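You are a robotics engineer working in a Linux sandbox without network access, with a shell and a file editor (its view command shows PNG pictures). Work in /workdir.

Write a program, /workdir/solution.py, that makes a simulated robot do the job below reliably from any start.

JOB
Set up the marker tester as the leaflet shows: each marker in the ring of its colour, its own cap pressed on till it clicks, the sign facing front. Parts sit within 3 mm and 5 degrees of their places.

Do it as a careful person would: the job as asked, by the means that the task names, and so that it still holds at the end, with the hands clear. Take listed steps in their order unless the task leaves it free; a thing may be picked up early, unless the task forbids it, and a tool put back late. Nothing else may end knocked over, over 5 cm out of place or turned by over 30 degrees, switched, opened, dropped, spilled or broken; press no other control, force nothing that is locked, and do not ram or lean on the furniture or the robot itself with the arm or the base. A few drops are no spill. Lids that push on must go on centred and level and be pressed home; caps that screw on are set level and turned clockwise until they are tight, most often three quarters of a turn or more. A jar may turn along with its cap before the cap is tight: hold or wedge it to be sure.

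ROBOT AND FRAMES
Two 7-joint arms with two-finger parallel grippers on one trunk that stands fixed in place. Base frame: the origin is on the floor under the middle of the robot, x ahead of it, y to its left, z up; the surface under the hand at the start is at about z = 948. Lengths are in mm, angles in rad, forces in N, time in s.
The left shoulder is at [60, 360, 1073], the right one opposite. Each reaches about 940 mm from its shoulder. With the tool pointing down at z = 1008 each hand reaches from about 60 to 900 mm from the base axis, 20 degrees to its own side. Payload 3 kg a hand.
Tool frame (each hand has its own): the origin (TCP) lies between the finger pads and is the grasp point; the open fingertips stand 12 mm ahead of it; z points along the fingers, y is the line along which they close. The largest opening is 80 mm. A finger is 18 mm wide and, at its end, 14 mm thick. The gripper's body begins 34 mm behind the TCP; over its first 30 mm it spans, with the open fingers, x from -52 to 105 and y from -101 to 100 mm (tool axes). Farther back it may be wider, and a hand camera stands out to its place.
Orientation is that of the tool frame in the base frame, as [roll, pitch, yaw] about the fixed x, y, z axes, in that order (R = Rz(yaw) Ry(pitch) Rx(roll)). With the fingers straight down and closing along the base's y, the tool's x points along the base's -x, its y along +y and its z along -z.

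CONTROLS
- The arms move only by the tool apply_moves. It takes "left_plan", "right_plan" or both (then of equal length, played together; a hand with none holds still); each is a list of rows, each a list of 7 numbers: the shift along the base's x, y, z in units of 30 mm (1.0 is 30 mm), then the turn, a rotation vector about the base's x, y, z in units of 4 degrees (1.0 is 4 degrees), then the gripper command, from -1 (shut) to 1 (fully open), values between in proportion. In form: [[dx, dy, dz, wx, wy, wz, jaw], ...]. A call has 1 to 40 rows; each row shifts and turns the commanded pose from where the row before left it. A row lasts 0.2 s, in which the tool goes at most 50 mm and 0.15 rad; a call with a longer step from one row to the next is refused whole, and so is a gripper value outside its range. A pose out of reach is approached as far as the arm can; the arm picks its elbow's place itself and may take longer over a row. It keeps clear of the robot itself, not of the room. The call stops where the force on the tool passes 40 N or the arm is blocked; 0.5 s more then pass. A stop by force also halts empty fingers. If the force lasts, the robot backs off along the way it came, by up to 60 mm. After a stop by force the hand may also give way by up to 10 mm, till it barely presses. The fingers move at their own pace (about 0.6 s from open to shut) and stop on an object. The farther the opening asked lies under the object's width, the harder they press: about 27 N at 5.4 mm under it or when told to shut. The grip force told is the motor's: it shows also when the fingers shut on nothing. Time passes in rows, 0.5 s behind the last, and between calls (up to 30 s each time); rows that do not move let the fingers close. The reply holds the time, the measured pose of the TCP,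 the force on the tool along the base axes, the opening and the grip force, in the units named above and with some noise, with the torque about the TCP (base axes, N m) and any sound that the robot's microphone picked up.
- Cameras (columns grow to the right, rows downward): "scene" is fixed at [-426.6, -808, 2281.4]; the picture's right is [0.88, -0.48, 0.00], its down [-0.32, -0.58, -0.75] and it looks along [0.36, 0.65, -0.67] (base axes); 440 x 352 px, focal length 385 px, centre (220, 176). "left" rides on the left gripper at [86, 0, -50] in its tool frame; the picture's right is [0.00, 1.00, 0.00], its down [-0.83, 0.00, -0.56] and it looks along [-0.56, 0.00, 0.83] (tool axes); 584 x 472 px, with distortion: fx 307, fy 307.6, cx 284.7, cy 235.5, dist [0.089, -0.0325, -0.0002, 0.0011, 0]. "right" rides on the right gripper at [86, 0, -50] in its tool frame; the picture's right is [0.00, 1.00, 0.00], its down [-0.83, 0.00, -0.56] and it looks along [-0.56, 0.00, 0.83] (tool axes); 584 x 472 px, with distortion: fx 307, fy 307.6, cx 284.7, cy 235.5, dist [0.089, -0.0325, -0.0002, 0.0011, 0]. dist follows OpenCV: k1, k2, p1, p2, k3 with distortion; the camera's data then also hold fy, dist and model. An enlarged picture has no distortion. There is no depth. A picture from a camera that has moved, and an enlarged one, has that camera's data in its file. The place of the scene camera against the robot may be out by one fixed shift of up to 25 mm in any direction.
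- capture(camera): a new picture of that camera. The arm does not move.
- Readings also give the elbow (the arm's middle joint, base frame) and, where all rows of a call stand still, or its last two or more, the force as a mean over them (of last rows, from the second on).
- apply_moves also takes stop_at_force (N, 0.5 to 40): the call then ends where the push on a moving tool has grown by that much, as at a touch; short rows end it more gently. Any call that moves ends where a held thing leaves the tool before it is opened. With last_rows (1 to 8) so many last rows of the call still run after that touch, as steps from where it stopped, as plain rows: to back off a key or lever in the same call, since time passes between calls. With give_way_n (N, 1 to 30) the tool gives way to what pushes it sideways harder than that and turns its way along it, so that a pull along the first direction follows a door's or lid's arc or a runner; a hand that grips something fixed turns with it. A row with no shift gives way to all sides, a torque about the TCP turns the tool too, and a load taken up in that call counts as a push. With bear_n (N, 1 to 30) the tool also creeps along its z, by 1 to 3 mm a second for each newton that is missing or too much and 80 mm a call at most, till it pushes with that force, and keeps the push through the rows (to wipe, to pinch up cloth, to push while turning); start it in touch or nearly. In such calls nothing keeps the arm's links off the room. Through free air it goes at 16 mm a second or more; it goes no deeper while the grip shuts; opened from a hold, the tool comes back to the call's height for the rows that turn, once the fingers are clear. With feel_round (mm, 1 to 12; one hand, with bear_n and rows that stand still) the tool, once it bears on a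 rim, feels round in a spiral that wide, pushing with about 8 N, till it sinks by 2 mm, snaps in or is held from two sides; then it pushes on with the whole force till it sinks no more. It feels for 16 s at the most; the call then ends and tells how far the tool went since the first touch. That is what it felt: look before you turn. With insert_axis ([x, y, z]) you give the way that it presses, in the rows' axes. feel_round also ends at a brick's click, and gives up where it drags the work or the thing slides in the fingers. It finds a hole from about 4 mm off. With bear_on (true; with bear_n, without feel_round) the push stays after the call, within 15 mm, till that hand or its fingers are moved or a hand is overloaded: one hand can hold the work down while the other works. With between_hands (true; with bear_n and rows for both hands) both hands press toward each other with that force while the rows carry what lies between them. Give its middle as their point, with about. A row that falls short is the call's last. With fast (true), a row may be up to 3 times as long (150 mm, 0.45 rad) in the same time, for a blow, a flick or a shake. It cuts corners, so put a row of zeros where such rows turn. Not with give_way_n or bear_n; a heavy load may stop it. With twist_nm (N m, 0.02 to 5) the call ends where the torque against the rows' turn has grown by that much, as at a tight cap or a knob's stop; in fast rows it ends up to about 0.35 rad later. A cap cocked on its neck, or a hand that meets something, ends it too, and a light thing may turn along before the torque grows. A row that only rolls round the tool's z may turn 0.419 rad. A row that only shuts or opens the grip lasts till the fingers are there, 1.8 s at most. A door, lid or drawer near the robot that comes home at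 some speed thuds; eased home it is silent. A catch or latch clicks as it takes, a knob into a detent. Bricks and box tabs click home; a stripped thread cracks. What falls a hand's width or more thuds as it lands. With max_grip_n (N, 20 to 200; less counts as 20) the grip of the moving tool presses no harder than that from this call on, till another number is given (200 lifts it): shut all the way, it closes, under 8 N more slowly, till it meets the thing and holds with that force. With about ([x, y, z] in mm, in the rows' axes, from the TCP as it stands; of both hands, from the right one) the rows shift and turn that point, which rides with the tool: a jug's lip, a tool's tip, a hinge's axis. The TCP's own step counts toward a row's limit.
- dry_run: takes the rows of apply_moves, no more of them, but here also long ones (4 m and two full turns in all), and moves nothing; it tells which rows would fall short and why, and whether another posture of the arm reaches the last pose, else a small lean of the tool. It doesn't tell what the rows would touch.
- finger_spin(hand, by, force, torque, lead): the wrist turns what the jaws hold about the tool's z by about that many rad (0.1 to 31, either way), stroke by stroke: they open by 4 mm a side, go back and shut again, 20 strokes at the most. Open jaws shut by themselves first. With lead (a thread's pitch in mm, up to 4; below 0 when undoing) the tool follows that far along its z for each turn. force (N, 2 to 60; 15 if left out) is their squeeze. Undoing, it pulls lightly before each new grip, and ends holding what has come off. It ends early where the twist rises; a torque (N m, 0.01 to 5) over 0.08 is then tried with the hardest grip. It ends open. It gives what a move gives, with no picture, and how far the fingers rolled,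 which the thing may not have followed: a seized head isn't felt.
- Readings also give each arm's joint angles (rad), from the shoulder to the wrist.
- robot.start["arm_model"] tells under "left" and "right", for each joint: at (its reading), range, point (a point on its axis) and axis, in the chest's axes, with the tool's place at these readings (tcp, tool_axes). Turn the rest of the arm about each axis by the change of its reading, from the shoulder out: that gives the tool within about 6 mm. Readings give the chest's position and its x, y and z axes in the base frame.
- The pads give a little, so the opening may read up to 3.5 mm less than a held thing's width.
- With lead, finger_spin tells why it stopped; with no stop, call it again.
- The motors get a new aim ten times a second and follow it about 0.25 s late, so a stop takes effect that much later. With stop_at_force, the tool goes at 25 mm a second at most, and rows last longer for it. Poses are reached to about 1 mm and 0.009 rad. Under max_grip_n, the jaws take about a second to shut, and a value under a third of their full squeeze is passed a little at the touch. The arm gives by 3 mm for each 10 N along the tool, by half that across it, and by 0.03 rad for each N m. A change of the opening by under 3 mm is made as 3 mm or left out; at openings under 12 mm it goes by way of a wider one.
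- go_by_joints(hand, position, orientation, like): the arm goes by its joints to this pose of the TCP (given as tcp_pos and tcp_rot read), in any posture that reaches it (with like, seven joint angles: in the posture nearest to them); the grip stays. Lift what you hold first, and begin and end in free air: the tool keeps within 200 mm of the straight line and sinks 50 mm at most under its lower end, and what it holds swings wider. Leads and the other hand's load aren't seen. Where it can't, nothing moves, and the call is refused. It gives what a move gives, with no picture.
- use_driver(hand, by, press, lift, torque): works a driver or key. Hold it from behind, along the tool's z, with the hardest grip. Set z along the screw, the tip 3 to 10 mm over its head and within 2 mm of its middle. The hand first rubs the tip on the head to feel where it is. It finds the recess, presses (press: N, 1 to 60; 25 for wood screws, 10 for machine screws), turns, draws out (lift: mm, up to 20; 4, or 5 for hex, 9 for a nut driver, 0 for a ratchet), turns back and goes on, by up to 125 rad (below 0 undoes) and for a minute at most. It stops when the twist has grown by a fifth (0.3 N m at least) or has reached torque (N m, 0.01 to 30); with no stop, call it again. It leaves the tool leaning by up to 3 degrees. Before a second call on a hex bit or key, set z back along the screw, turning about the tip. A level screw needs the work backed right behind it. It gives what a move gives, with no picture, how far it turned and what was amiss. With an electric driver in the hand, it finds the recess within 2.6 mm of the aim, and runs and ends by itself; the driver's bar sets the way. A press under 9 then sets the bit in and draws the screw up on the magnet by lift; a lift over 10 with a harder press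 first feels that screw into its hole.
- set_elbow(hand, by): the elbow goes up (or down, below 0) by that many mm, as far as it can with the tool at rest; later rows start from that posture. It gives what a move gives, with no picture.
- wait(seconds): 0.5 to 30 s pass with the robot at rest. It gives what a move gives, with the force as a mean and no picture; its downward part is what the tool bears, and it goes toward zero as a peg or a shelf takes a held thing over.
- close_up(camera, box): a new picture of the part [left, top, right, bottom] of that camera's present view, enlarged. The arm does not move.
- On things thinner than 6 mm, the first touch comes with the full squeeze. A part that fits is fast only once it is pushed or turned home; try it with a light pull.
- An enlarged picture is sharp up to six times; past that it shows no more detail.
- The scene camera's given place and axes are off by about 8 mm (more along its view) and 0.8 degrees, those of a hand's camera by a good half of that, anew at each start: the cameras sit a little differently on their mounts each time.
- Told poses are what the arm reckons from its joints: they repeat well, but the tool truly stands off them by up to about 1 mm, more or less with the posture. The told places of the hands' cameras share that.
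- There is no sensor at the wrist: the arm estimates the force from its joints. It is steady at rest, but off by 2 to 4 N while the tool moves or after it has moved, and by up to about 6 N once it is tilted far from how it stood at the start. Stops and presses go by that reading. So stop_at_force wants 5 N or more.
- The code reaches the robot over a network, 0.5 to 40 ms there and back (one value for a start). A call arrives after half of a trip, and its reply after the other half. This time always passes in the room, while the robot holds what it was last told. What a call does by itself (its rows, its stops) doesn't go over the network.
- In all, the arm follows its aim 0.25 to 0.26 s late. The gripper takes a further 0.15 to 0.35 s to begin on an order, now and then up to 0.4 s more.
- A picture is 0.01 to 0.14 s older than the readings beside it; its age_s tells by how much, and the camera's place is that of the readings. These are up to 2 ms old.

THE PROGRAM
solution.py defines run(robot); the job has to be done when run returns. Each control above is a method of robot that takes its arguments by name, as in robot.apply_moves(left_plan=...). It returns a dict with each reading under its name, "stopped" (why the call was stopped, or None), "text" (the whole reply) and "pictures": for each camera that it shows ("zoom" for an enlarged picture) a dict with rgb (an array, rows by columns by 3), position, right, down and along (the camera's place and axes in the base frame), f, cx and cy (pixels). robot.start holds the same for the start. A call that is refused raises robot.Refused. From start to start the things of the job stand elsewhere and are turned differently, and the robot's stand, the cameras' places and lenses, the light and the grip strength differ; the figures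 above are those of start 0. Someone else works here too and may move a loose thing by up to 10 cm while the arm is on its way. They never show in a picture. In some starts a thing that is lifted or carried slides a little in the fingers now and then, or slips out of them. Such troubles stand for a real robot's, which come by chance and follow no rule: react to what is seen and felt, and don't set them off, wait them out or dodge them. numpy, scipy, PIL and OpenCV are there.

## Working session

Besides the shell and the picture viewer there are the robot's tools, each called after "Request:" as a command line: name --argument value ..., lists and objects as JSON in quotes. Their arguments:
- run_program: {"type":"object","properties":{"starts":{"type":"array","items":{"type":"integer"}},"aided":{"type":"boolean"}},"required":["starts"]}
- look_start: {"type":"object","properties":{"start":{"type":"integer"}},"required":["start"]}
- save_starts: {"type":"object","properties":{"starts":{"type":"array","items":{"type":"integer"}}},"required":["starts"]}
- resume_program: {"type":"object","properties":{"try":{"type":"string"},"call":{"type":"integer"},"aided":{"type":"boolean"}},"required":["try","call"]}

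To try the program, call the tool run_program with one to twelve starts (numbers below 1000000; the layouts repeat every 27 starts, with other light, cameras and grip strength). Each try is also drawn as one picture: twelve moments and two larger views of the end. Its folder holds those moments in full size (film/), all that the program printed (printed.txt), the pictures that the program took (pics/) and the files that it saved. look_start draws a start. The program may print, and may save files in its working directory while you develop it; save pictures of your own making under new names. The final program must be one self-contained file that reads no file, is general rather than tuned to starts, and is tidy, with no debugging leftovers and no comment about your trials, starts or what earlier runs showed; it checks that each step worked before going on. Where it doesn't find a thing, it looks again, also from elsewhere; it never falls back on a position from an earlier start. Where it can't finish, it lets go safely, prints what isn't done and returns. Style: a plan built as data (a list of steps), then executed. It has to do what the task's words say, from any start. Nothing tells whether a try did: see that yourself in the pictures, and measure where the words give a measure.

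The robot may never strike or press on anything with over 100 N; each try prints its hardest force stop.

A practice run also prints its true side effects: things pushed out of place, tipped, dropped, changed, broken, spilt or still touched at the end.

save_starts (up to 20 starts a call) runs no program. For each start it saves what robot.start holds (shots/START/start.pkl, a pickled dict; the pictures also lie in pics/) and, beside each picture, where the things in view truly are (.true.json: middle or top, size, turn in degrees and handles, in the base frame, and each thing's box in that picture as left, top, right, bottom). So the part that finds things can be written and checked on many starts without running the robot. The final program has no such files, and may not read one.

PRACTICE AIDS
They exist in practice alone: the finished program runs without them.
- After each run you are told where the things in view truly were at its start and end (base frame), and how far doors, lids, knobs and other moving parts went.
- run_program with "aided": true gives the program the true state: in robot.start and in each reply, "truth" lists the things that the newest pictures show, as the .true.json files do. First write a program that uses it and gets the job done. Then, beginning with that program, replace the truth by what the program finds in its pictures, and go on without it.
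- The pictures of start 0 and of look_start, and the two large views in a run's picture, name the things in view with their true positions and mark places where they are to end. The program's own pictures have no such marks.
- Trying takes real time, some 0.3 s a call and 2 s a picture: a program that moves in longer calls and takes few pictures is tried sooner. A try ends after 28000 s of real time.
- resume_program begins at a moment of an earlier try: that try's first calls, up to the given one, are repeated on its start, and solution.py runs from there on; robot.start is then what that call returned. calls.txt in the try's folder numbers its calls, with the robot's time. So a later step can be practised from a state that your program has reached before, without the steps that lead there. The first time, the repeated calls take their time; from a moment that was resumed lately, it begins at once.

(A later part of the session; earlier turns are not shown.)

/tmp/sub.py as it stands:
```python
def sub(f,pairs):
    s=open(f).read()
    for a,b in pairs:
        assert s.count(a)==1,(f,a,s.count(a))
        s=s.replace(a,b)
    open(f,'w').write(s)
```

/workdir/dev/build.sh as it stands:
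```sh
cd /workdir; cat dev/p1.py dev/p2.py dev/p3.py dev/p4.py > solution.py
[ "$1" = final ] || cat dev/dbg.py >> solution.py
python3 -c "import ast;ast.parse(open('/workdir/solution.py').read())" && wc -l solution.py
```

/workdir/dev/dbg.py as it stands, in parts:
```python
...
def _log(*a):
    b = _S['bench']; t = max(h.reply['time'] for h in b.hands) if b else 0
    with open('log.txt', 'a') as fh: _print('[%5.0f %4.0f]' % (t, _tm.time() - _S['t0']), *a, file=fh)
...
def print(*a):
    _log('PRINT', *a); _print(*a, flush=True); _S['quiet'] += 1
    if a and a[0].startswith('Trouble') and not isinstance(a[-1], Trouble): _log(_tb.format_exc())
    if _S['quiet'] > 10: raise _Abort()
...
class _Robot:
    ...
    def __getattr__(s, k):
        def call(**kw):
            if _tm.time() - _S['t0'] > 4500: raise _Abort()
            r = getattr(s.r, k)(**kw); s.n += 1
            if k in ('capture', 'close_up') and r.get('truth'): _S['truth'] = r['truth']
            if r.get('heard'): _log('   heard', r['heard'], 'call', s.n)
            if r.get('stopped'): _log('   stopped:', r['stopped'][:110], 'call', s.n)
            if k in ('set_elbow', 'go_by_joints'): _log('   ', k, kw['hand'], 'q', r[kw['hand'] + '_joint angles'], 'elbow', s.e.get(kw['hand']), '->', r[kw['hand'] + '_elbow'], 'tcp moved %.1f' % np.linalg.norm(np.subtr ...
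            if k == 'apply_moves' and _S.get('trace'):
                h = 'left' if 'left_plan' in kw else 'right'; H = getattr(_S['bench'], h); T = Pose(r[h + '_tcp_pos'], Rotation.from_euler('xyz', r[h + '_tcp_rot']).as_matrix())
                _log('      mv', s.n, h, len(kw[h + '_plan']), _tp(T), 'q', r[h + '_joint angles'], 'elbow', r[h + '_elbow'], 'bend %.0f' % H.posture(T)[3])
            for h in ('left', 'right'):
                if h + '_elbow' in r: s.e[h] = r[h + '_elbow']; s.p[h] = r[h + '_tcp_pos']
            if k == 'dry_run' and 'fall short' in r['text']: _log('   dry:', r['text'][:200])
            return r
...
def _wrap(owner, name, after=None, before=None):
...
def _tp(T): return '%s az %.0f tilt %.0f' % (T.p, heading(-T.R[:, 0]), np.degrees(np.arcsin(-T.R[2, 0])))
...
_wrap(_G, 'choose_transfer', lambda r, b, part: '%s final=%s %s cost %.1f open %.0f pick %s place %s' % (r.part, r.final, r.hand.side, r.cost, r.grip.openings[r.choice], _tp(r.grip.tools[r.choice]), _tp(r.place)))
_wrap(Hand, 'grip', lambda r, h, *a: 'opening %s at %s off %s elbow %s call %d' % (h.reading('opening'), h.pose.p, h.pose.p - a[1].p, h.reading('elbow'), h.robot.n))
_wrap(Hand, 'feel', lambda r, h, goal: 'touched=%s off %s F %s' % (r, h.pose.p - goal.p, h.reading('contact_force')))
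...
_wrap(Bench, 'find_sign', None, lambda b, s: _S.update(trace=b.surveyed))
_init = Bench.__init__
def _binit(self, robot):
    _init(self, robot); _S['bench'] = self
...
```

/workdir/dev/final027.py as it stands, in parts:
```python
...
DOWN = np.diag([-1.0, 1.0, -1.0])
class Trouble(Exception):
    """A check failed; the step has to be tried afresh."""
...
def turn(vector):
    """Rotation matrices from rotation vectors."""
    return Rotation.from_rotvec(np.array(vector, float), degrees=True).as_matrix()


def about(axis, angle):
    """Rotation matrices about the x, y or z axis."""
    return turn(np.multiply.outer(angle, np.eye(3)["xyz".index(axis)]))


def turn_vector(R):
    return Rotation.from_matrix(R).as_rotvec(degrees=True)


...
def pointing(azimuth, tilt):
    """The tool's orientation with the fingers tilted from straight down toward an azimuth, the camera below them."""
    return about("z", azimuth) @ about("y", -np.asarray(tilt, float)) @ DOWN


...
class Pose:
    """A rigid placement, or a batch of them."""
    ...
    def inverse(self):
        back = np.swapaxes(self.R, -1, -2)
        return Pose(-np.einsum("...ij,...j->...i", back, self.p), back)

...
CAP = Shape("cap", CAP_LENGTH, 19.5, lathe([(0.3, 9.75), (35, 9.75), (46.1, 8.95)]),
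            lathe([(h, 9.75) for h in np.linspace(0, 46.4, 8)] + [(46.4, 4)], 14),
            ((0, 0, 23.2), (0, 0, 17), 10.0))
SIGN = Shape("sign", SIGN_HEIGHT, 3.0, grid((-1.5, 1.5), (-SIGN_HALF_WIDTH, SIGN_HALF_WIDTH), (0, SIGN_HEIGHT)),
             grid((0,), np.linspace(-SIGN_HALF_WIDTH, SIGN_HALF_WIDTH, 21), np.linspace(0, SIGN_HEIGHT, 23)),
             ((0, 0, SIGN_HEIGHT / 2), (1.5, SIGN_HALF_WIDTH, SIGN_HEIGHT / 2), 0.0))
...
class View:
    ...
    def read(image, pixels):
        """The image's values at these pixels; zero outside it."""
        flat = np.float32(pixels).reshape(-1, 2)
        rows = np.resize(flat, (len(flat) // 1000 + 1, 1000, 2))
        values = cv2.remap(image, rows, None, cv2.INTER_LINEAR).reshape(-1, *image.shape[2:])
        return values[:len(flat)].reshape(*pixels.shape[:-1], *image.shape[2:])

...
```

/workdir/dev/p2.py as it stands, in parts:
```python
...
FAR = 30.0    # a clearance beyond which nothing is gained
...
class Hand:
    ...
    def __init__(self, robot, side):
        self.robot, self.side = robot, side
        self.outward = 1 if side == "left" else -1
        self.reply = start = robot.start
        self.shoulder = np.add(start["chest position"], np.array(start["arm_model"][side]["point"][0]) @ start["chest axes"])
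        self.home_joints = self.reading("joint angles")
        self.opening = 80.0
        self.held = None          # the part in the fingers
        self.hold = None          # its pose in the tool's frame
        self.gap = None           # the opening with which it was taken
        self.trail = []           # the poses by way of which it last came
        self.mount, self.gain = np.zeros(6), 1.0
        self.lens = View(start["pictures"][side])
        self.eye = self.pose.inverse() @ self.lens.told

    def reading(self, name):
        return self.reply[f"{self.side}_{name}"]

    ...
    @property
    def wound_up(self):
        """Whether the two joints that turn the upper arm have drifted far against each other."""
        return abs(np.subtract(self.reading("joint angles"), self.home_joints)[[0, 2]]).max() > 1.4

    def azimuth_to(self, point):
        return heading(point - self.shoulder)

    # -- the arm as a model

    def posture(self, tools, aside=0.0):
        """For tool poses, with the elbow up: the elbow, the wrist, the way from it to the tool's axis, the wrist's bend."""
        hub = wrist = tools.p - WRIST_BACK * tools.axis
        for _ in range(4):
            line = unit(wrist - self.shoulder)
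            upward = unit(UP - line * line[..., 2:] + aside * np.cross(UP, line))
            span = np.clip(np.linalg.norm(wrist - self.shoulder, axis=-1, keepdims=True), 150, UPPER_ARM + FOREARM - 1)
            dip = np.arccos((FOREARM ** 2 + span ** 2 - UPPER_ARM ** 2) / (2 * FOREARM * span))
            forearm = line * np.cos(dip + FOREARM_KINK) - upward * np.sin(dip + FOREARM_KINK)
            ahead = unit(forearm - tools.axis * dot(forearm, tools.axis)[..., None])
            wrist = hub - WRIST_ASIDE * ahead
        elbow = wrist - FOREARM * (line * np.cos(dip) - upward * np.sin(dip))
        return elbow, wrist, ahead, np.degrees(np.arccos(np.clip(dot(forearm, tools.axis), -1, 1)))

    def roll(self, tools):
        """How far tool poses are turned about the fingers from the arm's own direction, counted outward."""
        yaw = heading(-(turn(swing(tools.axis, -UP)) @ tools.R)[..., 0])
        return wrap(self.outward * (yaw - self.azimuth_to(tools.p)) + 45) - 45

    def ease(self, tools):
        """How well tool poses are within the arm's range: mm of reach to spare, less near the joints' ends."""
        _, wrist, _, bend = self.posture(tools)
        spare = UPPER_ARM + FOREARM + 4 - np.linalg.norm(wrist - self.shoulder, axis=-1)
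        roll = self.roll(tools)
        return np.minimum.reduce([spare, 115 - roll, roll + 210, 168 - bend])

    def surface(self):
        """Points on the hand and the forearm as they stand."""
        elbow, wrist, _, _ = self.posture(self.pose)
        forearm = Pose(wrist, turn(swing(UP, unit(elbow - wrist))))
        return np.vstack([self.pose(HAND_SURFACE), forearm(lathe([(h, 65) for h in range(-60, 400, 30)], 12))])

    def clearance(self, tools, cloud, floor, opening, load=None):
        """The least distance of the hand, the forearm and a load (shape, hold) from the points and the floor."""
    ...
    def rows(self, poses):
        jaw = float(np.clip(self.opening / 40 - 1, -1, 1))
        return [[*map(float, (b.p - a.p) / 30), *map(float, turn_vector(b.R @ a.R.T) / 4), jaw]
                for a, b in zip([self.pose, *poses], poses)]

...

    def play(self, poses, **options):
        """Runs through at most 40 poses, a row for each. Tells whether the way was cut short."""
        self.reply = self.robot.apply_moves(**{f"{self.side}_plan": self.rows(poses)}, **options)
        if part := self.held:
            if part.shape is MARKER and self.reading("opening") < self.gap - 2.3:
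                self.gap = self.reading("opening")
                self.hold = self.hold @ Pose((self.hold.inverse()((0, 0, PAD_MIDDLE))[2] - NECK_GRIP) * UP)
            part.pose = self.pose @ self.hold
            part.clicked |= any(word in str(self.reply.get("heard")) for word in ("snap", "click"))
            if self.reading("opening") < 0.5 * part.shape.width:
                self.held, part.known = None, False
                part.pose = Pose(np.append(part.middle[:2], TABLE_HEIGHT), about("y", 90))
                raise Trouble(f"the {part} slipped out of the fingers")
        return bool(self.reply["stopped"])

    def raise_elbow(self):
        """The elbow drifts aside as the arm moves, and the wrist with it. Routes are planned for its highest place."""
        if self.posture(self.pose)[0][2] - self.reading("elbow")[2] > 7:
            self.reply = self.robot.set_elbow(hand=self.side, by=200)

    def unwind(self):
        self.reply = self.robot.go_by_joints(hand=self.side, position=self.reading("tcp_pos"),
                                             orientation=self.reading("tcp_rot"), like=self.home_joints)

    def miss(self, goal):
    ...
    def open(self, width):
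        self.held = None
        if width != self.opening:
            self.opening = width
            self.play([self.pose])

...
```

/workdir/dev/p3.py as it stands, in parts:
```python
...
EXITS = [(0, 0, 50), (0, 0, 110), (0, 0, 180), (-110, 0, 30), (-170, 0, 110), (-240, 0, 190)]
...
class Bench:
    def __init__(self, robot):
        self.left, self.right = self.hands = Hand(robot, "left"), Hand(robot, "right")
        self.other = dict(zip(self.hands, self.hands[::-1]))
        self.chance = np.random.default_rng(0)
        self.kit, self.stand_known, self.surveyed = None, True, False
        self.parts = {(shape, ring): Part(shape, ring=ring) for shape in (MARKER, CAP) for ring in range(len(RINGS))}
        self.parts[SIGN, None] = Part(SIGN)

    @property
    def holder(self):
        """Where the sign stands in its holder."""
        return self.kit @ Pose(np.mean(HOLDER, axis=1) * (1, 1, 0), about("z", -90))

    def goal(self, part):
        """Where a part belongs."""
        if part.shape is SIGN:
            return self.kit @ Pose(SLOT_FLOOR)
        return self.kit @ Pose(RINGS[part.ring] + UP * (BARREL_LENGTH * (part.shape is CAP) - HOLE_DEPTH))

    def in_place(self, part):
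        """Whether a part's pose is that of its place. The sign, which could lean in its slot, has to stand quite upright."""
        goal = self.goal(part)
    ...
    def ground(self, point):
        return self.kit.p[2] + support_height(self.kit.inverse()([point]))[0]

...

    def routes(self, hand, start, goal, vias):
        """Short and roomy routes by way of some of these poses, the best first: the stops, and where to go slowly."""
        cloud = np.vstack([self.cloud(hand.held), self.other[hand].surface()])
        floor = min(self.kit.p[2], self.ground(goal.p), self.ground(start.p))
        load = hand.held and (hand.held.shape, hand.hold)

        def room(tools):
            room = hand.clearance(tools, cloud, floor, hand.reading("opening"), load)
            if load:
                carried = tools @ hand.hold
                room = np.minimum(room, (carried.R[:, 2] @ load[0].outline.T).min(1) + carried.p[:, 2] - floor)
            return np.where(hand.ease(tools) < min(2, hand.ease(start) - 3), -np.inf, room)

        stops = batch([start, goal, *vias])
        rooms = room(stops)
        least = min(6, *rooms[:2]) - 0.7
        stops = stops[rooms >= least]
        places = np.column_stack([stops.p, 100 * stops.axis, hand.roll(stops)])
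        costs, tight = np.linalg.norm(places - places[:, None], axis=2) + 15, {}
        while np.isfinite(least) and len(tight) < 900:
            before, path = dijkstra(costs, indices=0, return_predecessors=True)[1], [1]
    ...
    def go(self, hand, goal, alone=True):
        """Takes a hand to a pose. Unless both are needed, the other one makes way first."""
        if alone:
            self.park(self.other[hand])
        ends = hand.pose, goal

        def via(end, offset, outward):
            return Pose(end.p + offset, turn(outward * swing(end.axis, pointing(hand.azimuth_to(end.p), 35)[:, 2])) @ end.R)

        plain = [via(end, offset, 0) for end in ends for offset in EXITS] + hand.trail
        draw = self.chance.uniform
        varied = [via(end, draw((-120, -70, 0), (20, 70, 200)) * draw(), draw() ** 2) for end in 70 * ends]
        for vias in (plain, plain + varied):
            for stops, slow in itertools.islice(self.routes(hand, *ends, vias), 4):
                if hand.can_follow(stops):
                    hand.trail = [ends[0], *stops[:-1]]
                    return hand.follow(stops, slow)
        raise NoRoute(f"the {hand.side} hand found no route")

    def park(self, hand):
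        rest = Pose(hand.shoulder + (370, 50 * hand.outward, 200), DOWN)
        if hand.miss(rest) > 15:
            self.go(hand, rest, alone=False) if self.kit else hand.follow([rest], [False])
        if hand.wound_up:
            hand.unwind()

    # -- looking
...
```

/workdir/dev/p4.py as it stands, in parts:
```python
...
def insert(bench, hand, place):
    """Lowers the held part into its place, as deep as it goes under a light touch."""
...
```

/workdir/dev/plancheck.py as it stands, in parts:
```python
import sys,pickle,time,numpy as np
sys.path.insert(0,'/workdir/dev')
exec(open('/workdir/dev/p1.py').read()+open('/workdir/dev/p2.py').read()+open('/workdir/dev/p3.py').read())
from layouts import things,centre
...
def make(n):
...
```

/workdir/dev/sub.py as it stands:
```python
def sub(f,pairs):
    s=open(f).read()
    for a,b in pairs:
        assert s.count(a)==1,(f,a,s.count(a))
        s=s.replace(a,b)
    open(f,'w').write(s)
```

```bash
cd /workdir; grep -h "stopped:" runs/02[2-8]_*/log.txt | sed 's/.*stopped: //; s/row [0-9]*//; s/call.*//; s/(left hand)//; s/(right hand)//' | sort | uniq -c; cat > /tmp/e.py <<'E'
import sys; sys.path.insert(0,'/workdir/dev')
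from sub import sub
sub('dev/p2.py',[
("""        self.shoulder = np.add(start["chest position"], np.array(start["arm_model"][side]["point"][0]) @ start["chest axes"])
        self.home_joints = self.reading("joint angles")
""","""        self.chest = Pose(start["chest position"], np.transpose(start["chest axes"]))
        self.model = {name: np.array(values) for name, values in start["arm_model"][side].items()}
        self.shoulder = self.chest(self.model["point"][0])
"""),
("""    @property
    def wound_up(self):
        \"\"\"Whether the two joints that turn the upper arm have drifted far against each other.\"\"\"
        return abs(np.subtract(self.reading("joint angles"), self.home_joints)[[0, 2]]).max() > 1.4

""",""),
("""    # -- the arm as a model

""","""    # -- the arm as a model

    def tools_at(self, angles):
        \"\"\"The tool's pose for joint angles, or for rows of them.\"\"\"
        pose, model = self.chest, self.model
        for point, axis, change in zip(model["point"], model["axis"], np.degrees(angles - model["at"]).T):
            R = turn(np.multiply.outer(change, axis))
            pose = pose @ Pose(point - R @ point, R)
        return pose @ Pose(model["tcp"], model["tool_axes"].T)

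    def angles_for(self, tool):
        \"\"\"Joint angles for a tool pose, as like those of the starting posture as may be.\"\"\"
        def residuals(angles):
            error = tool.inverse() @ self.tools_at(angles)
            return np.concatenate([error.p, 3 * turn_vector(error.R), 10 * (angles - self.model["at"])])

        return least_squares(residuals, self.model["at"], method="lm").x

    def tangled(self, goal):
        \"\"\"Whether joints might run into their ends on the way to a goal.

        Those that turn the upper arm can drift against each other; a wrist that is nearly straight flips in a wide turn.
        \"\"\"
        swivel, _, upper_twist, _, twist, bend, _ = self.reading("joint angles")
        wide = np.linalg.norm(turn_vector(goal.R @ self.pose.R.T)) > 60
        return max(abs(swivel), abs(upper_twist)) > 1.5 or abs(twist) > 2 or bend < (0.3 if wide else -0.4)

"""),
("""    def play(self, poses, **options):
        \"\"\"Runs through at most 40 poses, a row for each. Tells whether the way was cut short.\"\"\"
        self.reply = self.robot.apply_moves(**{f"{self.side}_plan": self.rows(poses)}, **options)
        if part := self.held:
""","""    def note(self, reply):
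        \"\"\"Takes in the reply to a move, and what it says about the held part. Tells whether the move was cut short.\"\"\"
        self.reply = reply
        if part := self.held:
"""),
("""str(self.reply.get("heard"))""","""str(reply.get("heard"))"""),
("""        return bool(self.reply["stopped"])
""","""        return bool(reply["stopped"])

    def play(self, poses, **options):
        \"\"\"Runs through at most 40 poses, a row for each. Tells whether the way was cut short.\"\"\"
        return self.note(self.robot.apply_moves(**{f"{self.side}_plan": self.rows(poses)}, **options))
"""),
("""            self.reply = self.robot.set_elbow(hand=self.side, by=200)
""","""            self.note(self.robot.set_elbow(hand=self.side, by=200))
"""),
("""    def unwind(self):
        self.reply = self.robot.go_by_joints(hand=self.side, position=self.reading("tcp_pos"),
                                             orientation=self.reading("tcp_rot"), like=self.home_joints)
""","""    def turn_joints(self, angles):
        \"\"\"Takes the arm straight to these joint angles. Tells whether the robot agreed to.\"\"\"
        tool = self.tools_at(angles)
        try:
            reply = self.robot.go_by_joints(hand=self.side, position=tool.p.tolist(), like=angles.tolist(),
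                                            orientation=Rotation.from_matrix(tool.R).as_euler("xyz").tolist())
        except self.robot.Refused:
            return False
        if self.note(reply):
            raise Trouble(f"the {self.side} arm was stopped on its way: {reply['stopped']}")
        return True
"""),
])
sub('dev/p3.py',[
("""    def routes(self, hand, start, goal, vias):
        \"\"\"Short and roomy routes by way of some of these poses, the best first: the stops, and where to go slowly.\"\"\"
        cloud = np.vstack([self.cloud(hand.held), self.other[hand].surface()])
        floor = min(self.kit.p[2], self.ground(goal.p), self.ground(start.p))
        load = hand.held and (hand.held.shape, hand.hold)

        def room(tools):
            room = hand.clearance(tools, cloud, floor, hand.reading("opening"), load)
            if load:
                carried = tools @ hand.hold
                room = np.minimum(room, (carried.R[:, 2] @ load[0].outline.T).min(1) + carried.p[:, 2] - floor)
            return np.where(hand.ease(tools) < min(2, hand.ease(start) - 3), -np.inf, room)
""","""    def room_gauge(self, hand, *ends):
        \"\"\"A measure of the room that a hand and its load have at tool poses on the way between these ends.\"\"\"
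        cloud = np.vstack([self.cloud(hand.held), self.other[hand].surface()])
        floor = min(self.kit.p[2], *(self.ground(end.p) for end in ends))
        load = hand.held and (hand.held.shape, hand.hold)

        def gauge(tools):
            room = hand.clearance(tools, cloud, floor, hand.reading("opening"), load)
            if load:
                carried = tools @ hand.hold
                room = np.minimum(room, (carried.R[:, 2] @ load[0].outline.T).min(1) + carried.p[:, 2] - floor)
            return room

        return gauge

    def untangle(self, hand):
        \"\"\"Takes an arm by its joints into a plain posture close by, if there is room for that.\"\"\"
        start, options = hand.pose, []
        gauge = self.room_gauge(hand, start)
        for point in start.p + EXITS:
            angles = hand.angles_for(Pose(point, pointing(hand.azimuth_to(point), 20)))
            way = hand.tools_at(np.linspace(hand.reading("joint angles"), angles, 50))
            rooms = gauge(Pose(way.p + start.p - way.p[0], way.R))
            if hand.ease(way[-1]) > 20 and rooms.min() > min(rooms[0], 12) - 1:
                options.append((np.linalg.norm(point - start.p) + np.sum(FAR - rooms), angles))
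        return any(hand.turn_joints(angles) for _, angles in sorted(options, key=lambda option: option[0]))

    def routes(self, hand, start, goal, vias):
        \"\"\"Short and roomy routes by way of some of these poses, the best first: the stops, and where to go slowly.\"\"\"
        gauge = self.room_gauge(hand, start, goal)

        def room(tools):
            return np.where(hand.ease(tools) < min(2, hand.ease(start) - 3), -np.inf, gauge(tools))
"""),
("""            self.park(self.other[hand])
        ends = hand.pose, goal
""","""            self.park(self.other[hand])
        if hand.tangled(goal):
            self.untangle(hand)
        ends = hand.pose, goal
"""),
("""        if hand.wound_up:
            hand.unwind()
""",""),
])
sub('dev/p4.py',[("""            if hand.wound_up:
                bench.park(hand)
""","")])
sub('dev/dbg.py',[
("off %s elbow %s call %d' % (h.reading('opening'), h.pose.p, h.pose.p - a[1].p, h.reading('elbow'), h.robot.n))","off %s q %s call %d' % (h.reading('opening'), h.pose.p, h.pose.p - a[1].p, h.reading('joint angles'), h.robot.n))"),
("_init = Bench.__init__\n","_wrap(Bench, 'untangle', lambda r, b, h: '%s %s q %s' % (r, _tp(h.pose), h.reading('joint angles')), lambda b, h: '%s held %s %s q %s' % (h.side, h.held, _tp(h.pose), h.reading('joint angles')))\n_init = Bench.__init__\n"),
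("            r = getattr(s.r, k)(**kw); s.n += 1\n","""            try: r = getattr(s.r, k)(**kw); s.n += 1
            except s.Refused as e: _log('   REFUSED', k, str(e)[:300]); raise
            if k == 'go_by_joints': _log('    like', np.round(kw['like'], 2).tolist(), r['text'][:140].replace('\\n', ' '))
"""),
])
E
python3 /tmp/e.py; cat > /tmp/t.py <<'E'
import sys; sys.argv=['x']
exec(open('/workdir/dev/plancheck.py').read().split("if __name__")[0])
np.set_printoptions(precision=2,suppress=True,linewidth=200)
import re
num=lambda s:np.array([float(x) for x in re.findall(r'-?\d+\.?\d*',s)])
b=make(111%27)
for l in open('runs/028_start111/log.txt'):
    if m:=re.search(r'mv \d+ (\w+) \d+ (\[.*?\]) az (\S+) tilt (\S+) q (\[.*?\])',l):
        T=getattr(b,m[1]).tools_at(num(m[5])); print(T.p-num(m[2]),end=' ')
print()
def test(layout,side,q,part=None,hold=None,done=()):
    b=make(layout); h=getattr(b,side); T=h.tools_at(np.array(q))
    for hh in b.hands:
        P=T if hh is h else Pose(hh.shoulder+(370,50*hh.outward,200),DOWN)
        hh.reply=dict(hh.reply); hh.reply[hh.side+'_tcp_pos']=P.p; hh.reply[hh.side+'_tcp_rot']=Rotation.from_matrix(P.R).as_euler('xyz')
    h.reply[side+'_joint angles']=q
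    for p in b.parts.values():
        if p.shape is not SIGN: p.pose=b.goal(p)
    if part:
        h.held=b.parts[part]; h.hold=hold; h.reply[side+'_opening']=h.held.shape.width
    g=b.room_gauge(h,T); print(side,T.p,q)
    for pt in T.p+EXITS:
        t0=time.time(); goal=Pose(pt,pointing(h.azimuth_to(pt),20)); a=h.angles_for(goal); way=h.tools_at(np.linspace(q,a,50)); r=g(way)
        dev=np.linalg.norm(way.p-np.linspace(way.p[0],way.p[-1],50),axis=1).max()
        print('  ',pt-T.p,a,'err %.1f room0 %.1f min %.1f dev %.0f sink %.0f ease %.0f cost %.0f %.2fs'%(np.linalg.norm(way.p[-1]-pt),r[0],r.min(),dev,way.p[:,2].min()-T.p[2],h.ease(way[-1]),np.linalg.norm(pt-T.p)+np.sum(FAR-r),time.time()-t0))
sh=lambda t: Pose((0,-65,163),pointing(90,t)).inverse()
ch=(Pose(R=about('y',-90))@Pose((36,0,8),pointing(0,-45))).inverse()
test(13,'left',[0.173, -0.047, 0.091, 2.602, 0.225, -0.15, -2.927],(CAP,0),ch)
test(13,'left',[0.206, 0.274, -0.098, 1.501, -2.812, -0.581+.005, 1.67],(CAP,0),ch)
test(13,'left',[1.518, 0.321, -1.447, 2.026, -2.012, -0.501, 2.072])
test(13,'right',[-1.417, -0.958, 1.613, 1.831, 2.838, 0.033, -1.847],(SIGN,None),sh(80))
test(13,'right',[1.557, 0.564, -1.152, 2.169, 0.639, -0.536, 0.044],(SIGN,None),sh(80))
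test(13,'right',[-1.613, -0.539, 2.023, 2.175, 0.644, -0.565, 0.042],(SIGN,None),sh(80))
test(3,'right',[-0.74, 0.031, 0.977, 2.049, -1.805, 0.234, 1.906],(SIGN,None),sh(65))
test(2,'right',[0.07, -0.042, -0.04, 2.206, -1.002, 0.026, 1.028],(SIGN,None),sh(55))
E
python3 /tmp/t.py
```

```text
      1 stopped in  : the arm was blocked (hand on something outside); the commanded pose is now the 
      1 stopped in  : the arm was blocked (hand on something outside); the commanded pose is now the  
     13 stopped in  : the force on the tool changed by as much as was asked; the commanded pose now  
     25 stopped in  : the force on the tool changed by as much as was asked; the commanded pose now l 
      4 stopped in  : the force on the tool changed by as much as was asked; the commanded pose now li 
     12 stopped in  : the held thing left the tool; the commanded pose is now the measured one 
[ 0.15  0.45 -0.65] [-0.02  0.05 -0.31] [-0.11  0.04 -0.13] [-0.22  0.57 -0.37] [ 0.34 -0.74 -0.47] [-0.21  0.84 -0.67] [ 0.35 -0.55  0.  ] [ 0.32 -0.14  0.83] [-0.48  0.73 -0.14] [-0.01  0.4   0.39] [-0.04  0.16  0.56] [ 0.16 -1.01  0.44] [0.3  0.5  0.55] [0.15 0.57 0.29] [ 0.19 -0.44 -0.1 ] [ 0.1  -0.07 -0.08] [ 0.06  0.21 -0.55] [0.06 0.72 0.01] [ 0.1   0.17 -0.45] [-0.17  0.31 -0.47] [-0.18 -0.76 -0.29] [ 0.06 -0.09  0.38] [-0.03 -0.48 -0.55] [ 0.31 -0.1   0.24] [-0.47  0.49  1.08] [ 0.37 -0.62  0.13] [ 0.43 -0.46 -0.62] [-0.02  0.36  0.15] [-0.61  1.29 -0.12] [-0.3   1.24 -0.02] [ 0.23 -0.4   0.22] [ 0.48 -0.18 -0.12] [ 0.41  0.02 -0.42] [ 0.34 -0.24  0.26] [ 0.43 -0.45 -1.81] [-0.14  0.1  -0.9 ] [0.18 0.04 0.43] [-0.46 -0.67 -0.96] [ 0.15  0.07 -0.46] [ 0.18 -0.68 -0.48] [-0.26  0.97 -0.28] [ 0.14  0.21 -0.55] [-0.   -0.56  0.15] 
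left [ 598.25  241.8  1022.39] [0.173, -0.047, 0.091, 2.602, 0.225, -0.15, -2.927]
   [ 0.  0. 50.] [ 0.15 -0.13  0.07  2.33  0.01  0.6  -0.01] err 0.4 room0 30.0 min 30.0 dev 14 sink 0 ease 115 cost 50 0.04s
   [  0.   0. 110.] [ 0.15 -0.2   0.07  2.24  0.02  0.75 -0.01] err 0.3 room0 30.0 min 30.0 dev 20 sink 0 ease 115 cost 110 0.03s
   [  0.   0. 180.] [ 0.15 -0.24  0.06  2.1   0.02  0.93 -0.01] err 0.2 room0 30.0 min 30.0 dev 30 sink 0 ease 114 cost 180 0.03s
   [-110.    0.   30.] [ 0.22 -0.44  0.05  2.68  0.04  0.55 -0.03] err 0.5 room0 30.0 min 30.0 dev 11 sink 0 ease 115 cost 114 0.03s
   [-170.    0.  110.] [ 0.25 -0.74  0.05  2.69  0.05  0.85 -0.04] err 0.4 room0 30.0 min 30.0 dev 23 sink 0 ease 115 cost 202 0.03s
   [-240.    0.  190.] [ 0.3  -0.99  0.05  2.61  0.06  1.18 -0.06] err 0.4 room0 30.0 min 30.0 dev 45 sink 0 ease 101 cost 306 0.03s
left [ 693.81  225.75 1158.53] [0.206, 0.274, -0.098, 1.501, -2.812, -0.576, 1.67]
   [ 0.  0. 50.] [ 0.13  0.06  0.08  1.75 -0.01  0.99  0.01] err 0.2 room0 22.5 min 22.5 dev 172 sink 0 ease 111 cost 61 0.03s
   [  0.   0. 110.] [ 0.13  0.07  0.08  1.58 -0.01  1.14  0.01] err 0.3 room0 22.5 min 22.5 dev 186 sink 0 ease 103 cost 119 0.03s
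   [  0.   0. 180.] [ 0.13  0.13  0.08  1.33 -0.01  1.33  0.01] err 0.5 room0 22.5 min 22.5 dev 206 sink 0 ease 69 cost 188 0.03s
   [-110.    0.   30.] [ 0.17 -0.26  0.08  2.16  0.03  0.9  -0.02] err 0.2 room0 22.5 min 22.5 dev 176 sink 0 ease 115 cost 125 0.03s
   [-170.    0.  110.] [ 0.19 -0.44  0.07  2.12  0.04  1.11 -0.03] err 0.2 room0 22.5 min 22.5 dev 202 sink 0 ease 104 cost 210 0.03s
   [-240.    0.  190.] [ 0.22 -0.59  0.07  2.03  0.05  1.36 -0.04] err 0.1 room0 22.5 min 22.5 dev 236 sink 0 ease 90 cost 314 0.03s
left [ 603.82  143.73 1088.91] [1.518, 0.321, -1.447, 2.026, -2.012, -0.501, 2.072]
   [ 0.  0. 50.] [ 0.22 -0.1   0.16  2.12  0.02  0.78 -0.01] err 0.3 room0 30.0 min 4.4 dev 105 sink 0 ease 115 cost 546 0.02s
   [  0.   0. 110.] [ 0.22 -0.13  0.15  2.    0.03  0.93 -0.02] err 0.2 room0 30.0 min 10.5 dev 122 sink 0 ease 115 cost 265 0.02s
   [  0.   0. 180.] [ 0.21 -0.13  0.15  1.82  0.03  1.11 -0.02] err 0.1 room0 30.0 min 15.6 dev 142 sink 0 ease 105 cost 246 0.02s
   [-110.    0.   30.] [ 0.3  -0.4   0.15  2.46  0.09  0.73 -0.07] err 0.4 room0 30.0 min 21.2 dev 104 sink -1 ease 115 cost 184 0.02s
   [-170.    0.  110.] [ 0.35 -0.62  0.14  2.43  0.12  0.98 -0.09] err 0.3 room0 30.0 min 25.9 dev 134 sink 0 ease 112 cost 217 0.02s
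   [-240.    0.  190.] [ 0.4  -0.79  0.14  2.33  0.14  1.25 -0.12] err 0.3 room0 30.0 min 29.3 dev 174 sink 0 ease 97 cost 307 0.02s
right [ 688.76 -121.3  1166.72] [-1.417, -0.958, 1.613, 1.831, 2.838, 0.033, -1.847]
   [ 0.  0. 50.] [ 0.27  0.15  0.1   1.62 -0.02  1.04  0.01] err 0.3 room0 20.8 min 20.8 dev 352 sink 0 ease 109 cost 59 0.02s
   [  0.   0. 110.] [ 0.27  0.17  0.1   1.44 -0.02  1.19  0.01] err 0.2 room0 20.8 min 20.8 dev 373 sink 0 ease 86 cost 119 0.03s
   [  0.   0. 180.] [ 0.28  0.25  0.11  1.14 -0.03  1.41  0.02] err 0.2 room0 20.8 min 20.8 dev 412 sink 0 ease 44 cost 189 0.03s
   [-110.    0.   30.] [ 0.35 -0.17  0.07  2.04  0.02  0.92 -0.01] err 0.4 room0 20.8 min 20.8 dev 291 sink 0 ease 115 cost 123 0.03s
   [-170.    0.  110.] [ 0.4  -0.33  0.06  2.    0.03  1.13 -0.02] err 0.4 room0 20.8 min 20.8 dev 292 sink 0 ease 103 cost 212 0.03s
   [-240.    0.  190.] [ 0.46 -0.46  0.07  1.91  0.04  1.35 -0.03] err 0.4 room0 20.8 min 20.8 dev 308 sink 0 ease 91 cost 315 0.03s
right [ 690.21 -119.03 1167.23] [1.557, 0.564, -1.152, 2.169, 0.639, -0.536, 0.044]
   [ 0.  0. 50.] [ 0.27  0.15  0.1   1.6  -0.02  1.04  0.01] err 0.3 room0 20.8 min -93.3 dev 126 sink -87 ease 108 cost 3699 0.03s
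   [  0.   0. 110.] [ 0.28  0.17  0.1   1.42 -0.02  1.2   0.01] err 0.1 room0 20.8 min -72.6 dev 139 sink -68 ease 84 cost 2735 0.03s
   [  0.   0. 180.] [ 0.28  0.26  0.11  1.13 -0.03  1.41  0.02] err 0.3 room0 20.8 min -48.8 dev 161 sink -47 ease 42 cost 1892 0.03s
   [-110.    0.   30.] [ 0.35 -0.16  0.08  2.04  0.01  0.93 -0.01] err 0.4 room0 20.8 min -103.2 dev 122 sink -98 ease 115 cost 4136 0.03s
   [-170.    0.  110.] [ 0.4  -0.33  0.07  2.    0.03  1.13 -0.02] err 0.4 room0 20.8 min -79.7 dev 136 sink -77 ease 103 cost 2789 0.03s
   [-240.    0.  190.] [ 0.46 -0.46  0.07  1.9   0.04  1.35 -0.03] err 0.4 room0 20.8 min -59.9 dev 153 sink -59 ease 91 cost 2000 0.03s
right [ 689.77 -123.9  1166.33] [-1.613, -0.539, 2.023, 2.175, 0.644, -0.565, 0.042]
   [ 0.  0. 50.] [ 0.27  0.15  0.1   1.62 -0.02  1.03  0.01] err 0.3 room0 20.4 min 20.4 dev 189 sink 0 ease 109 cost 60 0.03s
   [  0.   0. 110.] [ 0.27  0.17  0.1   1.44 -0.02  1.19  0.01] err 0.2 room0 20.4 min 20.4 dev 196 sink 0 ease 86 cost 120 0.03s
   [  0.   0. 180.] [ 0.28  0.25  0.11  1.14 -0.03  1.4   0.02] err 0.2 room0 20.4 min 20.4 dev 218 sink 0 ease 45 cost 190 0.03s
   [-110.    0.   30.] [ 0.35 -0.17  0.07  2.05  0.01  0.92 -0.01] err 0.4 room0 20.4 min 20.4 dev 135 sink 0 ease 115 cost 125 0.03s
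   [-170.    0.  110.] [ 0.4  -0.33  0.06  2.01  0.03  1.13 -0.02] err 0.4 room0 20.4 min 20.4 dev 124 sink 0 ease 103 cost 215 0.03s
   [-240.    0.  190.] [ 0.45 -0.46  0.07  1.91  0.04  1.35 -0.03] err 0.4 room0 20.4 min 20.4 dev 134 sink 0 ease 91 cost 320 0.03s
right [ 689.69 -172.94 1165.1 ] [-0.74, 0.031, 0.977, 2.049, -1.805, 0.234, 1.906]
   [ 0.  0. 50.] [ 0.24  0.09  0.06  1.69 -0.01  1.01  0.01] err 0.2 room0 19.2 min 19.2 dev 74 sink 0 ease 110 cost 84 0.03s
   [  0.   0. 110.] [ 0.24  0.11  0.06  1.52 -0.01  1.17  0.01] err 0.2 room0 19.2 min 19.2 dev 91 sink 0 ease 100 cost 125 0.03s
   [  0.   0. 180.] [ 0.23  0.17  0.07  1.25 -0.02  1.37  0.01] err 0.3 room0 19.2 min 19.2 dev 117 sink 0 ease 58 cost 192 0.03s
   [-110.    0.   30.] [ 0.33 -0.23  0.02  2.11  0.    0.92 -0.  ] err 0.4 room0 19.2 min 19.2 dev 53 sink 0 ease 115 cost 224 0.03s
   [-170.    0.  110.] [ 0.37 -0.4   0.01  2.07  0.    1.13 -0.  ] err 0.3 room0 19.2 min 19.2 dev 69 sink 0 ease 103 cost 223 0.03s
   [-240.    0.  190.] [ 0.43 -0.53  0.01  1.97  0.01  1.36 -0.01] err 0.3 room0 19.2 min 19.2 dev 88 sink 0 ease 90 cost 321 0.03s
right [ 689.76 -271.67 1166.01] [0.07, -0.042, -0.04, 2.206, -1.002, 0.026, 1.028]
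   [ 0.  0. 50.] [ 0.06  0.02  0.08  1.77 -0.    1.    0.  ] err 0.1 room0 20.2 min 17.2 dev 55 sink 0 ease 111 cost 148 0.02s
   [  0.   0. 110.] [ 0.06  0.03  0.08  1.61 -0.    1.15  0.  ] err 0.2 room0 20.2 min 20.2 dev 65 sink 0 ease 102 cost 129 0.03s
   [  0.   0. 180.] [ 0.07  0.09  0.08  1.36 -0.01  1.34  0.01] err 0.4 room0 20.2 min 20.2 dev 80 sink 0 ease 73 cost 194 0.03s
   [-110.    0.   30.] [ 0.1  -0.31  0.06  2.19  0.03  0.92 -0.02] err 0.3 room0 20.2 min 20.2 dev 49 sink 0 ease 115 cost 213 0.03s
   [-170.    0.  110.] [ 0.12 -0.49  0.06  2.14  0.04  1.14 -0.03] err 0.2 room0 20.2 min 20.2 dev 65 sink 0 ease 103 cost 219 0.03s
   [-240.    0.  190.] [ 0.14 -0.63  0.05  2.04  0.04  1.39 -0.04] err 0.2 room0 20.2 min 20.2 dev 85 sink 0 ease 88 cost 319 0.03s
```

```bash
cd /workdir; cat > /tmp/e.py <<'E'
import sys; sys.path.insert(0,'/workdir/dev')
from sub import sub
sub('dev/p2.py',[
("""    def angles_for(self, tool):
        \"\"\"Joint angles for a tool pose, as like those of the starting posture as may be.\"\"\"
        def residuals(angles):
            error = tool.inverse() @ self.tools_at(angles)
            return np.concatenate([error.p, 3 * turn_vector(error.R), 10 * (angles - self.model["at"])])

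        return least_squares(residuals, self.model["at"], method="lm").x
""","""    def angles_for(self, tool, like, aim):
        \"\"\"Joint angles near the given ones for a tool pose; `aim` tells how much its orientation counts.\"\"\"
        def residuals(angles):
            error = tool.inverse() @ self.tools_at(angles)
            return np.concatenate([error.p, aim * turn_vector(error.R), 10 * (angles - like)])

        return least_squares(residuals, like, method="lm").x

    def plain_stages(self, point):
        \"\"\"Joint angles that lead in stages to a posture like the starting one, while the TCP goes straight to a point.\"\"\"
        now = np.array(self.reading("joint angles"))
        plain = self.angles_for(Pose(point, pointing(self.azimuth_to(point), 20)), self.model["at"], aim=3)
        count = 2 + int(abs(plain - now)[:5].max() / 0.6)
        return [self.angles_for(Pose(place), like, aim=0)
                for place, like in zip(np.linspace(self.pose.p, point, count), np.linspace(now, plain, count))]
"""),
])
sub('dev/p3.py',[
("""        start, options = hand.pose, []
        gauge = self.room_gauge(hand, start)
        for point in start.p + EXITS:
            angles = hand.angles_for(Pose(point, pointing(hand.azimuth_to(point), 20)))
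            way = hand.tools_at(np.linspace(hand.reading("joint angles"), angles, 50))
            rooms = gauge(Pose(way.p + start.p - way.p[0], way.R))
            if hand.ease(way[-1]) > 20 and rooms.min() > min(rooms[0], 12) - 1:
                options.append((np.linalg.norm(point - start.p) + np.sum(FAR - rooms), angles))
        return any(hand.turn_joints(angles) for _, angles in sorted(options, key=lambda option: option[0]))
""","""        gauge, least_cost, best = self.room_gauge(hand, hand.pose), np.inf, []
        for offset in EXITS:
            stages = hand.plain_stages(hand.pose.p + offset)
            way = hand.tools_at(np.vstack([np.linspace(a, b, 25) for a, b in zip(stages, stages[1:])]))
            rooms = gauge(way)
            cost = np.linalg.norm(offset) + 50 * np.mean(FAR - rooms)
            if cost < least_cost and hand.ease(way[-1]) > 20 and rooms.min() > min(rooms[0], 12) - 1:
                least_cost, best = cost, stages[1:]
        for angles in best:
            if not hand.turn_joints(angles):
                break
"""),
])
E
python3 /tmp/e.py; python3 - <<'E'
s=open('/tmp/t.py').read()
s=s.replace("goal=Pose(pt,pointing(h.azimuth_to(pt),20)); a=h.angles_for(goal); way=h.tools_at(np.linspace(q,a,50)); r=g(way)","st=h.plain_stages(pt); a=st[-1]; way=h.tools_at(np.vstack([np.linspace(u,v,25) for u,v in zip(st,st[1:])])); r=g(way); a=(len(st)-1,round(abs(np.diff(st,axis=0))[:,:6].max(),2),'tiltmax %.0f'%np.degrees(np.arccos(-way.axis[:,2])).max())")
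s=s.replace("way.p[-1],50)","way.p[-1],len(r))").replace("np.sum(FAR-r)","50*np.mean(FAR-r)").replace("print(T.p-num(m[2]),end=' ')","pass")
open('/tmp/t.py','w').write(s)
E
python3 /tmp/t.py | sed 's/np.float64//'
```

```text
left [ 598.25  241.8  1022.39] [0.173, -0.047, 0.091, 2.602, 0.225, -0.15, -2.927]
   [ 0.  0. 50.] (1, (0.75), 'tiltmax 42') err 0.0 room0 30.0 min 30.0 dev 13 sink 0 ease 115 cost 50 0.03s
   [  0.   0. 110.] (1, (0.9), 'tiltmax 42') err 0.0 room0 30.0 min 30.0 dev 20 sink 0 ease 115 cost 110 0.02s
   [  0.   0. 180.] (1, (1.08), 'tiltmax 42') err 0.0 room0 30.0 min 30.0 dev 30 sink 0 ease 114 cost 180 0.02s
   [-110.    0.   30.] (1, (0.7), 'tiltmax 42') err 0.0 room0 30.0 min 30.0 dev 11 sink 0 ease 115 cost 114 0.03s
   [-170.    0.  110.] (2, (0.53), 'tiltmax 42') err 0.0 room0 30.0 min 30.0 dev 6 sink 0 ease 115 cost 202 0.05s
   [-240.    0.  190.] (2, (0.73), 'tiltmax 42') err 0.0 room0 30.0 min 30.0 dev 12 sink 0 ease 101 cost 306 0.04s
left [ 693.81  225.75 1158.53] [0.206, 0.274, -0.098, 1.501, -2.812, -0.576, 1.67]
   [ 0.  0. 50.] (5, (0.67), 'tiltmax 64') err 0.0 room0 22.5 min 21.3 dev 20 sink -0 ease 111 cost 106 0.11s
   [  0.   0. 110.] (5, (0.7), 'tiltmax 67') err 0.0 room0 22.5 min 22.5 dev 24 sink 0 ease 103 cost 136 0.10s
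   [  0.   0. 180.] (5, (0.78), 'tiltmax 71') err 0.0 room0 22.5 min 22.5 dev 33 sink 0 ease 69 cost 194 0.10s
   [-110.    0.   30.] (5, (0.66), 'tiltmax 61') err 0.0 room0 22.5 min 20.6 dev 18 sink -0 ease 115 cost 183 0.09s
   [-170.    0.  110.] (5, (0.7), 'tiltmax 65') err 0.0 room0 22.5 min 22.5 dev 23 sink 0 ease 104 cost 224 0.10s
   [-240.    0.  190.] (5, (0.77), 'tiltmax 70') err 0.0 room0 22.5 min 22.5 dev 30 sink 0 ease 90 cost 317 0.10s
left [ 603.82  143.73 1088.91] [1.518, 0.321, -1.447, 2.026, -2.012, -0.501, 2.072]
   [ 0.  0. 50.] (4, (0.55), 'tiltmax 53') err 0.0 room0 30.0 min 30.0 dev 13 sink -6 ease 115 cost 50 0.06s
   [  0.   0. 110.] (4, (0.57), 'tiltmax 55') err 0.0 room0 30.0 min 30.0 dev 15 sink -3 ease 115 cost 110 0.05s
   [  0.   0. 180.] (4, (0.65), 'tiltmax 57') err 0.0 room0 30.0 min 30.0 dev 20 sink -1 ease 105 cost 180 0.06s
   [-110.    0.   30.] (4, (0.57), 'tiltmax 53') err 0.0 room0 30.0 min 30.0 dev 14 sink -10 ease 115 cost 114 0.06s
   [-170.    0.  110.] (4, (0.61), 'tiltmax 55') err 0.0 room0 30.0 min 30.0 dev 18 sink -7 ease 112 cost 202 0.06s
   [-240.    0.  190.] (4, (0.77), 'tiltmax 58') err 0.0 room0 30.0 min 30.0 dev 27 sink -5 ease 97 cost 306 0.07s
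right [ 688.76 -121.3  1166.72] [-1.417, -0.958, 1.613, 1.831, 2.838, 0.033, -1.847]
   [ 0.  0. 50.] (5, (0.84), 'tiltmax 80') err 0.0 room0 20.8 min 20.8 dev 87 sink 0 ease 109 cost 80 0.11s
   [  0.   0. 110.] (5, (0.78), 'tiltmax 80') err 0.0 room0 20.8 min 20.8 dev 77 sink 0 ease 86 cost 119 0.10s
   [  0.   0. 180.] (5, (0.7), 'tiltmax 80') err 0.0 room0 20.8 min 20.8 dev 66 sink 0 ease 44 cost 187 0.10s
   [-110.    0.   30.] (5, (0.6), 'tiltmax 80') err 0.0 room0 20.8 min 16.0 dev 45 sink 0 ease 115 cost 196 0.10s
   [-170.    0.  110.] (5, (0.58), 'tiltmax 80') err 0.0 room0 20.8 min 20.8 dev 25 sink 0 ease 103 cost 211 0.09s
   [-240.    0.  190.] (5, (0.6), 'tiltmax 80') err 0.0 room0 20.8 min 20.8 dev 20 sink 0 ease 91 cost 313 0.10s
right [ 690.21 -119.03 1167.23] [1.557, 0.564, -1.152, 2.169, 0.639, -0.536, 0.044]
   [ 0.  0. 50.] (3, (0.64), 'tiltmax 80') err 0.0 room0 20.8 min -11.4 dev 36 sink -26 ease 108 cost 714 0.06s
   [  0.   0. 110.] (3, (0.7), 'tiltmax 80') err 0.0 room0 20.8 min -6.3 dev 40 sink -21 ease 84 cost 502 0.06s
   [  0.   0. 180.] (3, (0.77), 'tiltmax 80') err 0.0 room0 20.8 min -2.6 dev 45 sink -17 ease 42 cost 495 0.06s
   [-110.    0.   30.] (3, (0.62), 'tiltmax 80') err 0.0 room0 20.8 min -20.0 dev 42 sink -34 ease 115 cost 949 0.06s
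   [-170.    0.  110.] (3, (0.75), 'tiltmax 80') err 0.0 room0 20.8 min -17.3 dev 52 sink -31 ease 103 cost 660 0.06s
   [-240.    0.  190.] (3, (0.87), 'tiltmax 80') err 0.0 room0 20.8 min -17.3 dev 63 sink -30 ease 91 cost 711 0.06s
right [ 689.77 -123.9  1166.33] [-1.613, -0.539, 2.023, 2.175, 0.644, -0.565, 0.042]
   [ 0.  0. 50.] (4, (0.67), 'tiltmax 80') err 0.0 room0 20.4 min -1.3 dev 50 sink 0 ease 109 cost 390 0.08s
   [  0.   0. 110.] (4, (0.62), 'tiltmax 80') err 0.0 room0 20.4 min 8.9 dev 39 sink 0 ease 86 cost 293 0.08s
   [  0.   0. 180.] (4, (0.59), 'tiltmax 80') err 0.0 room0 20.4 min 20.4 dev 29 sink 0 ease 44 cost 204 0.07s
   [-110.    0.   30.] (4, (0.53), 'tiltmax 80') err 0.0 room0 20.4 min -0.7 dev 17 sink 0 ease 115 cost 916 0.08s
   [-170.    0.  110.] (4, (0.54), 'tiltmax 80') err 0.0 room0 20.4 min 17.7 dev 9 sink 0 ease 103 cost 374 0.07s
   [-240.    0.  190.] (4, (0.63), 'tiltmax 80') err 0.0 room0 20.4 min 20.2 dev 11 sink 0 ease 91 cost 363 0.08s
right [ 689.69 -172.94 1165.1 ] [-0.74, 0.031, 0.977, 2.049, -1.805, 0.234, 1.906]
   [ 0.  0. 50.] (3, (0.61), 'tiltmax 65') err 0.0 room0 19.2 min 19.2 dev 11 sink 0 ease 110 cost 131 0.05s
   [  0.   0. 110.] (3, (0.61), 'tiltmax 65') err 0.0 room0 19.2 min 19.2 dev 13 sink 0 ease 100 cost 130 0.05s
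   [  0.   0. 180.] (3, (0.62), 'tiltmax 66') err 0.0 room0 19.2 min 19.2 dev 17 sink 0 ease 57 cost 194 0.05s
   [-110.    0.   30.] (4, (0.46), 'tiltmax 65') err 0.0 room0 19.2 min 17.3 dev 4 sink 0 ease 115 cost 387 0.07s
   [-170.    0.  110.] (4, (0.47), 'tiltmax 65') err 0.0 room0 19.2 min 19.2 dev 6 sink 0 ease 103 cost 237 0.07s
   [-240.    0.  190.] (4, (0.48), 'tiltmax 68') err 0.0 room0 19.2 min 19.2 dev 9 sink 0 ease 90 cost 328 0.07s
right [ 689.76 -271.67 1166.01] [0.07, -0.042, -0.04, 2.206, -1.002, 0.026, 1.028]
   [ 0.  0. 50.] (2, (0.52), 'tiltmax 55') err 0.0 room0 20.2 min 15.1 dev 15 sink 0 ease 111 cost 241 0.04s
   [  0.   0. 110.] (2, (0.61), 'tiltmax 55') err 0.0 room0 20.2 min 20.2 dev 19 sink 0 ease 102 cost 132 0.03s
   [  0.   0. 180.] (2, (0.74), 'tiltmax 55') err 0.0 room0 20.2 min 20.2 dev 25 sink 0 ease 73 cost 195 0.03s
   [-110.    0.   30.] (2, (0.52), 'tiltmax 55') err 0.0 room0 20.2 min 19.3 dev 13 sink 0 ease 115 cost 458 0.04s
   [-170.    0.  110.] (2, (0.61), 'tiltmax 55') err 0.0 room0 20.2 min 20.2 dev 18 sink 0 ease 103 cost 221 0.04s
   [-240.    0.  190.] (2, (0.77), 'tiltmax 55') err 0.0 room0 20.2 min 20.2 dev 26 sink 0 ease 88 cost 320 0.04s
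```

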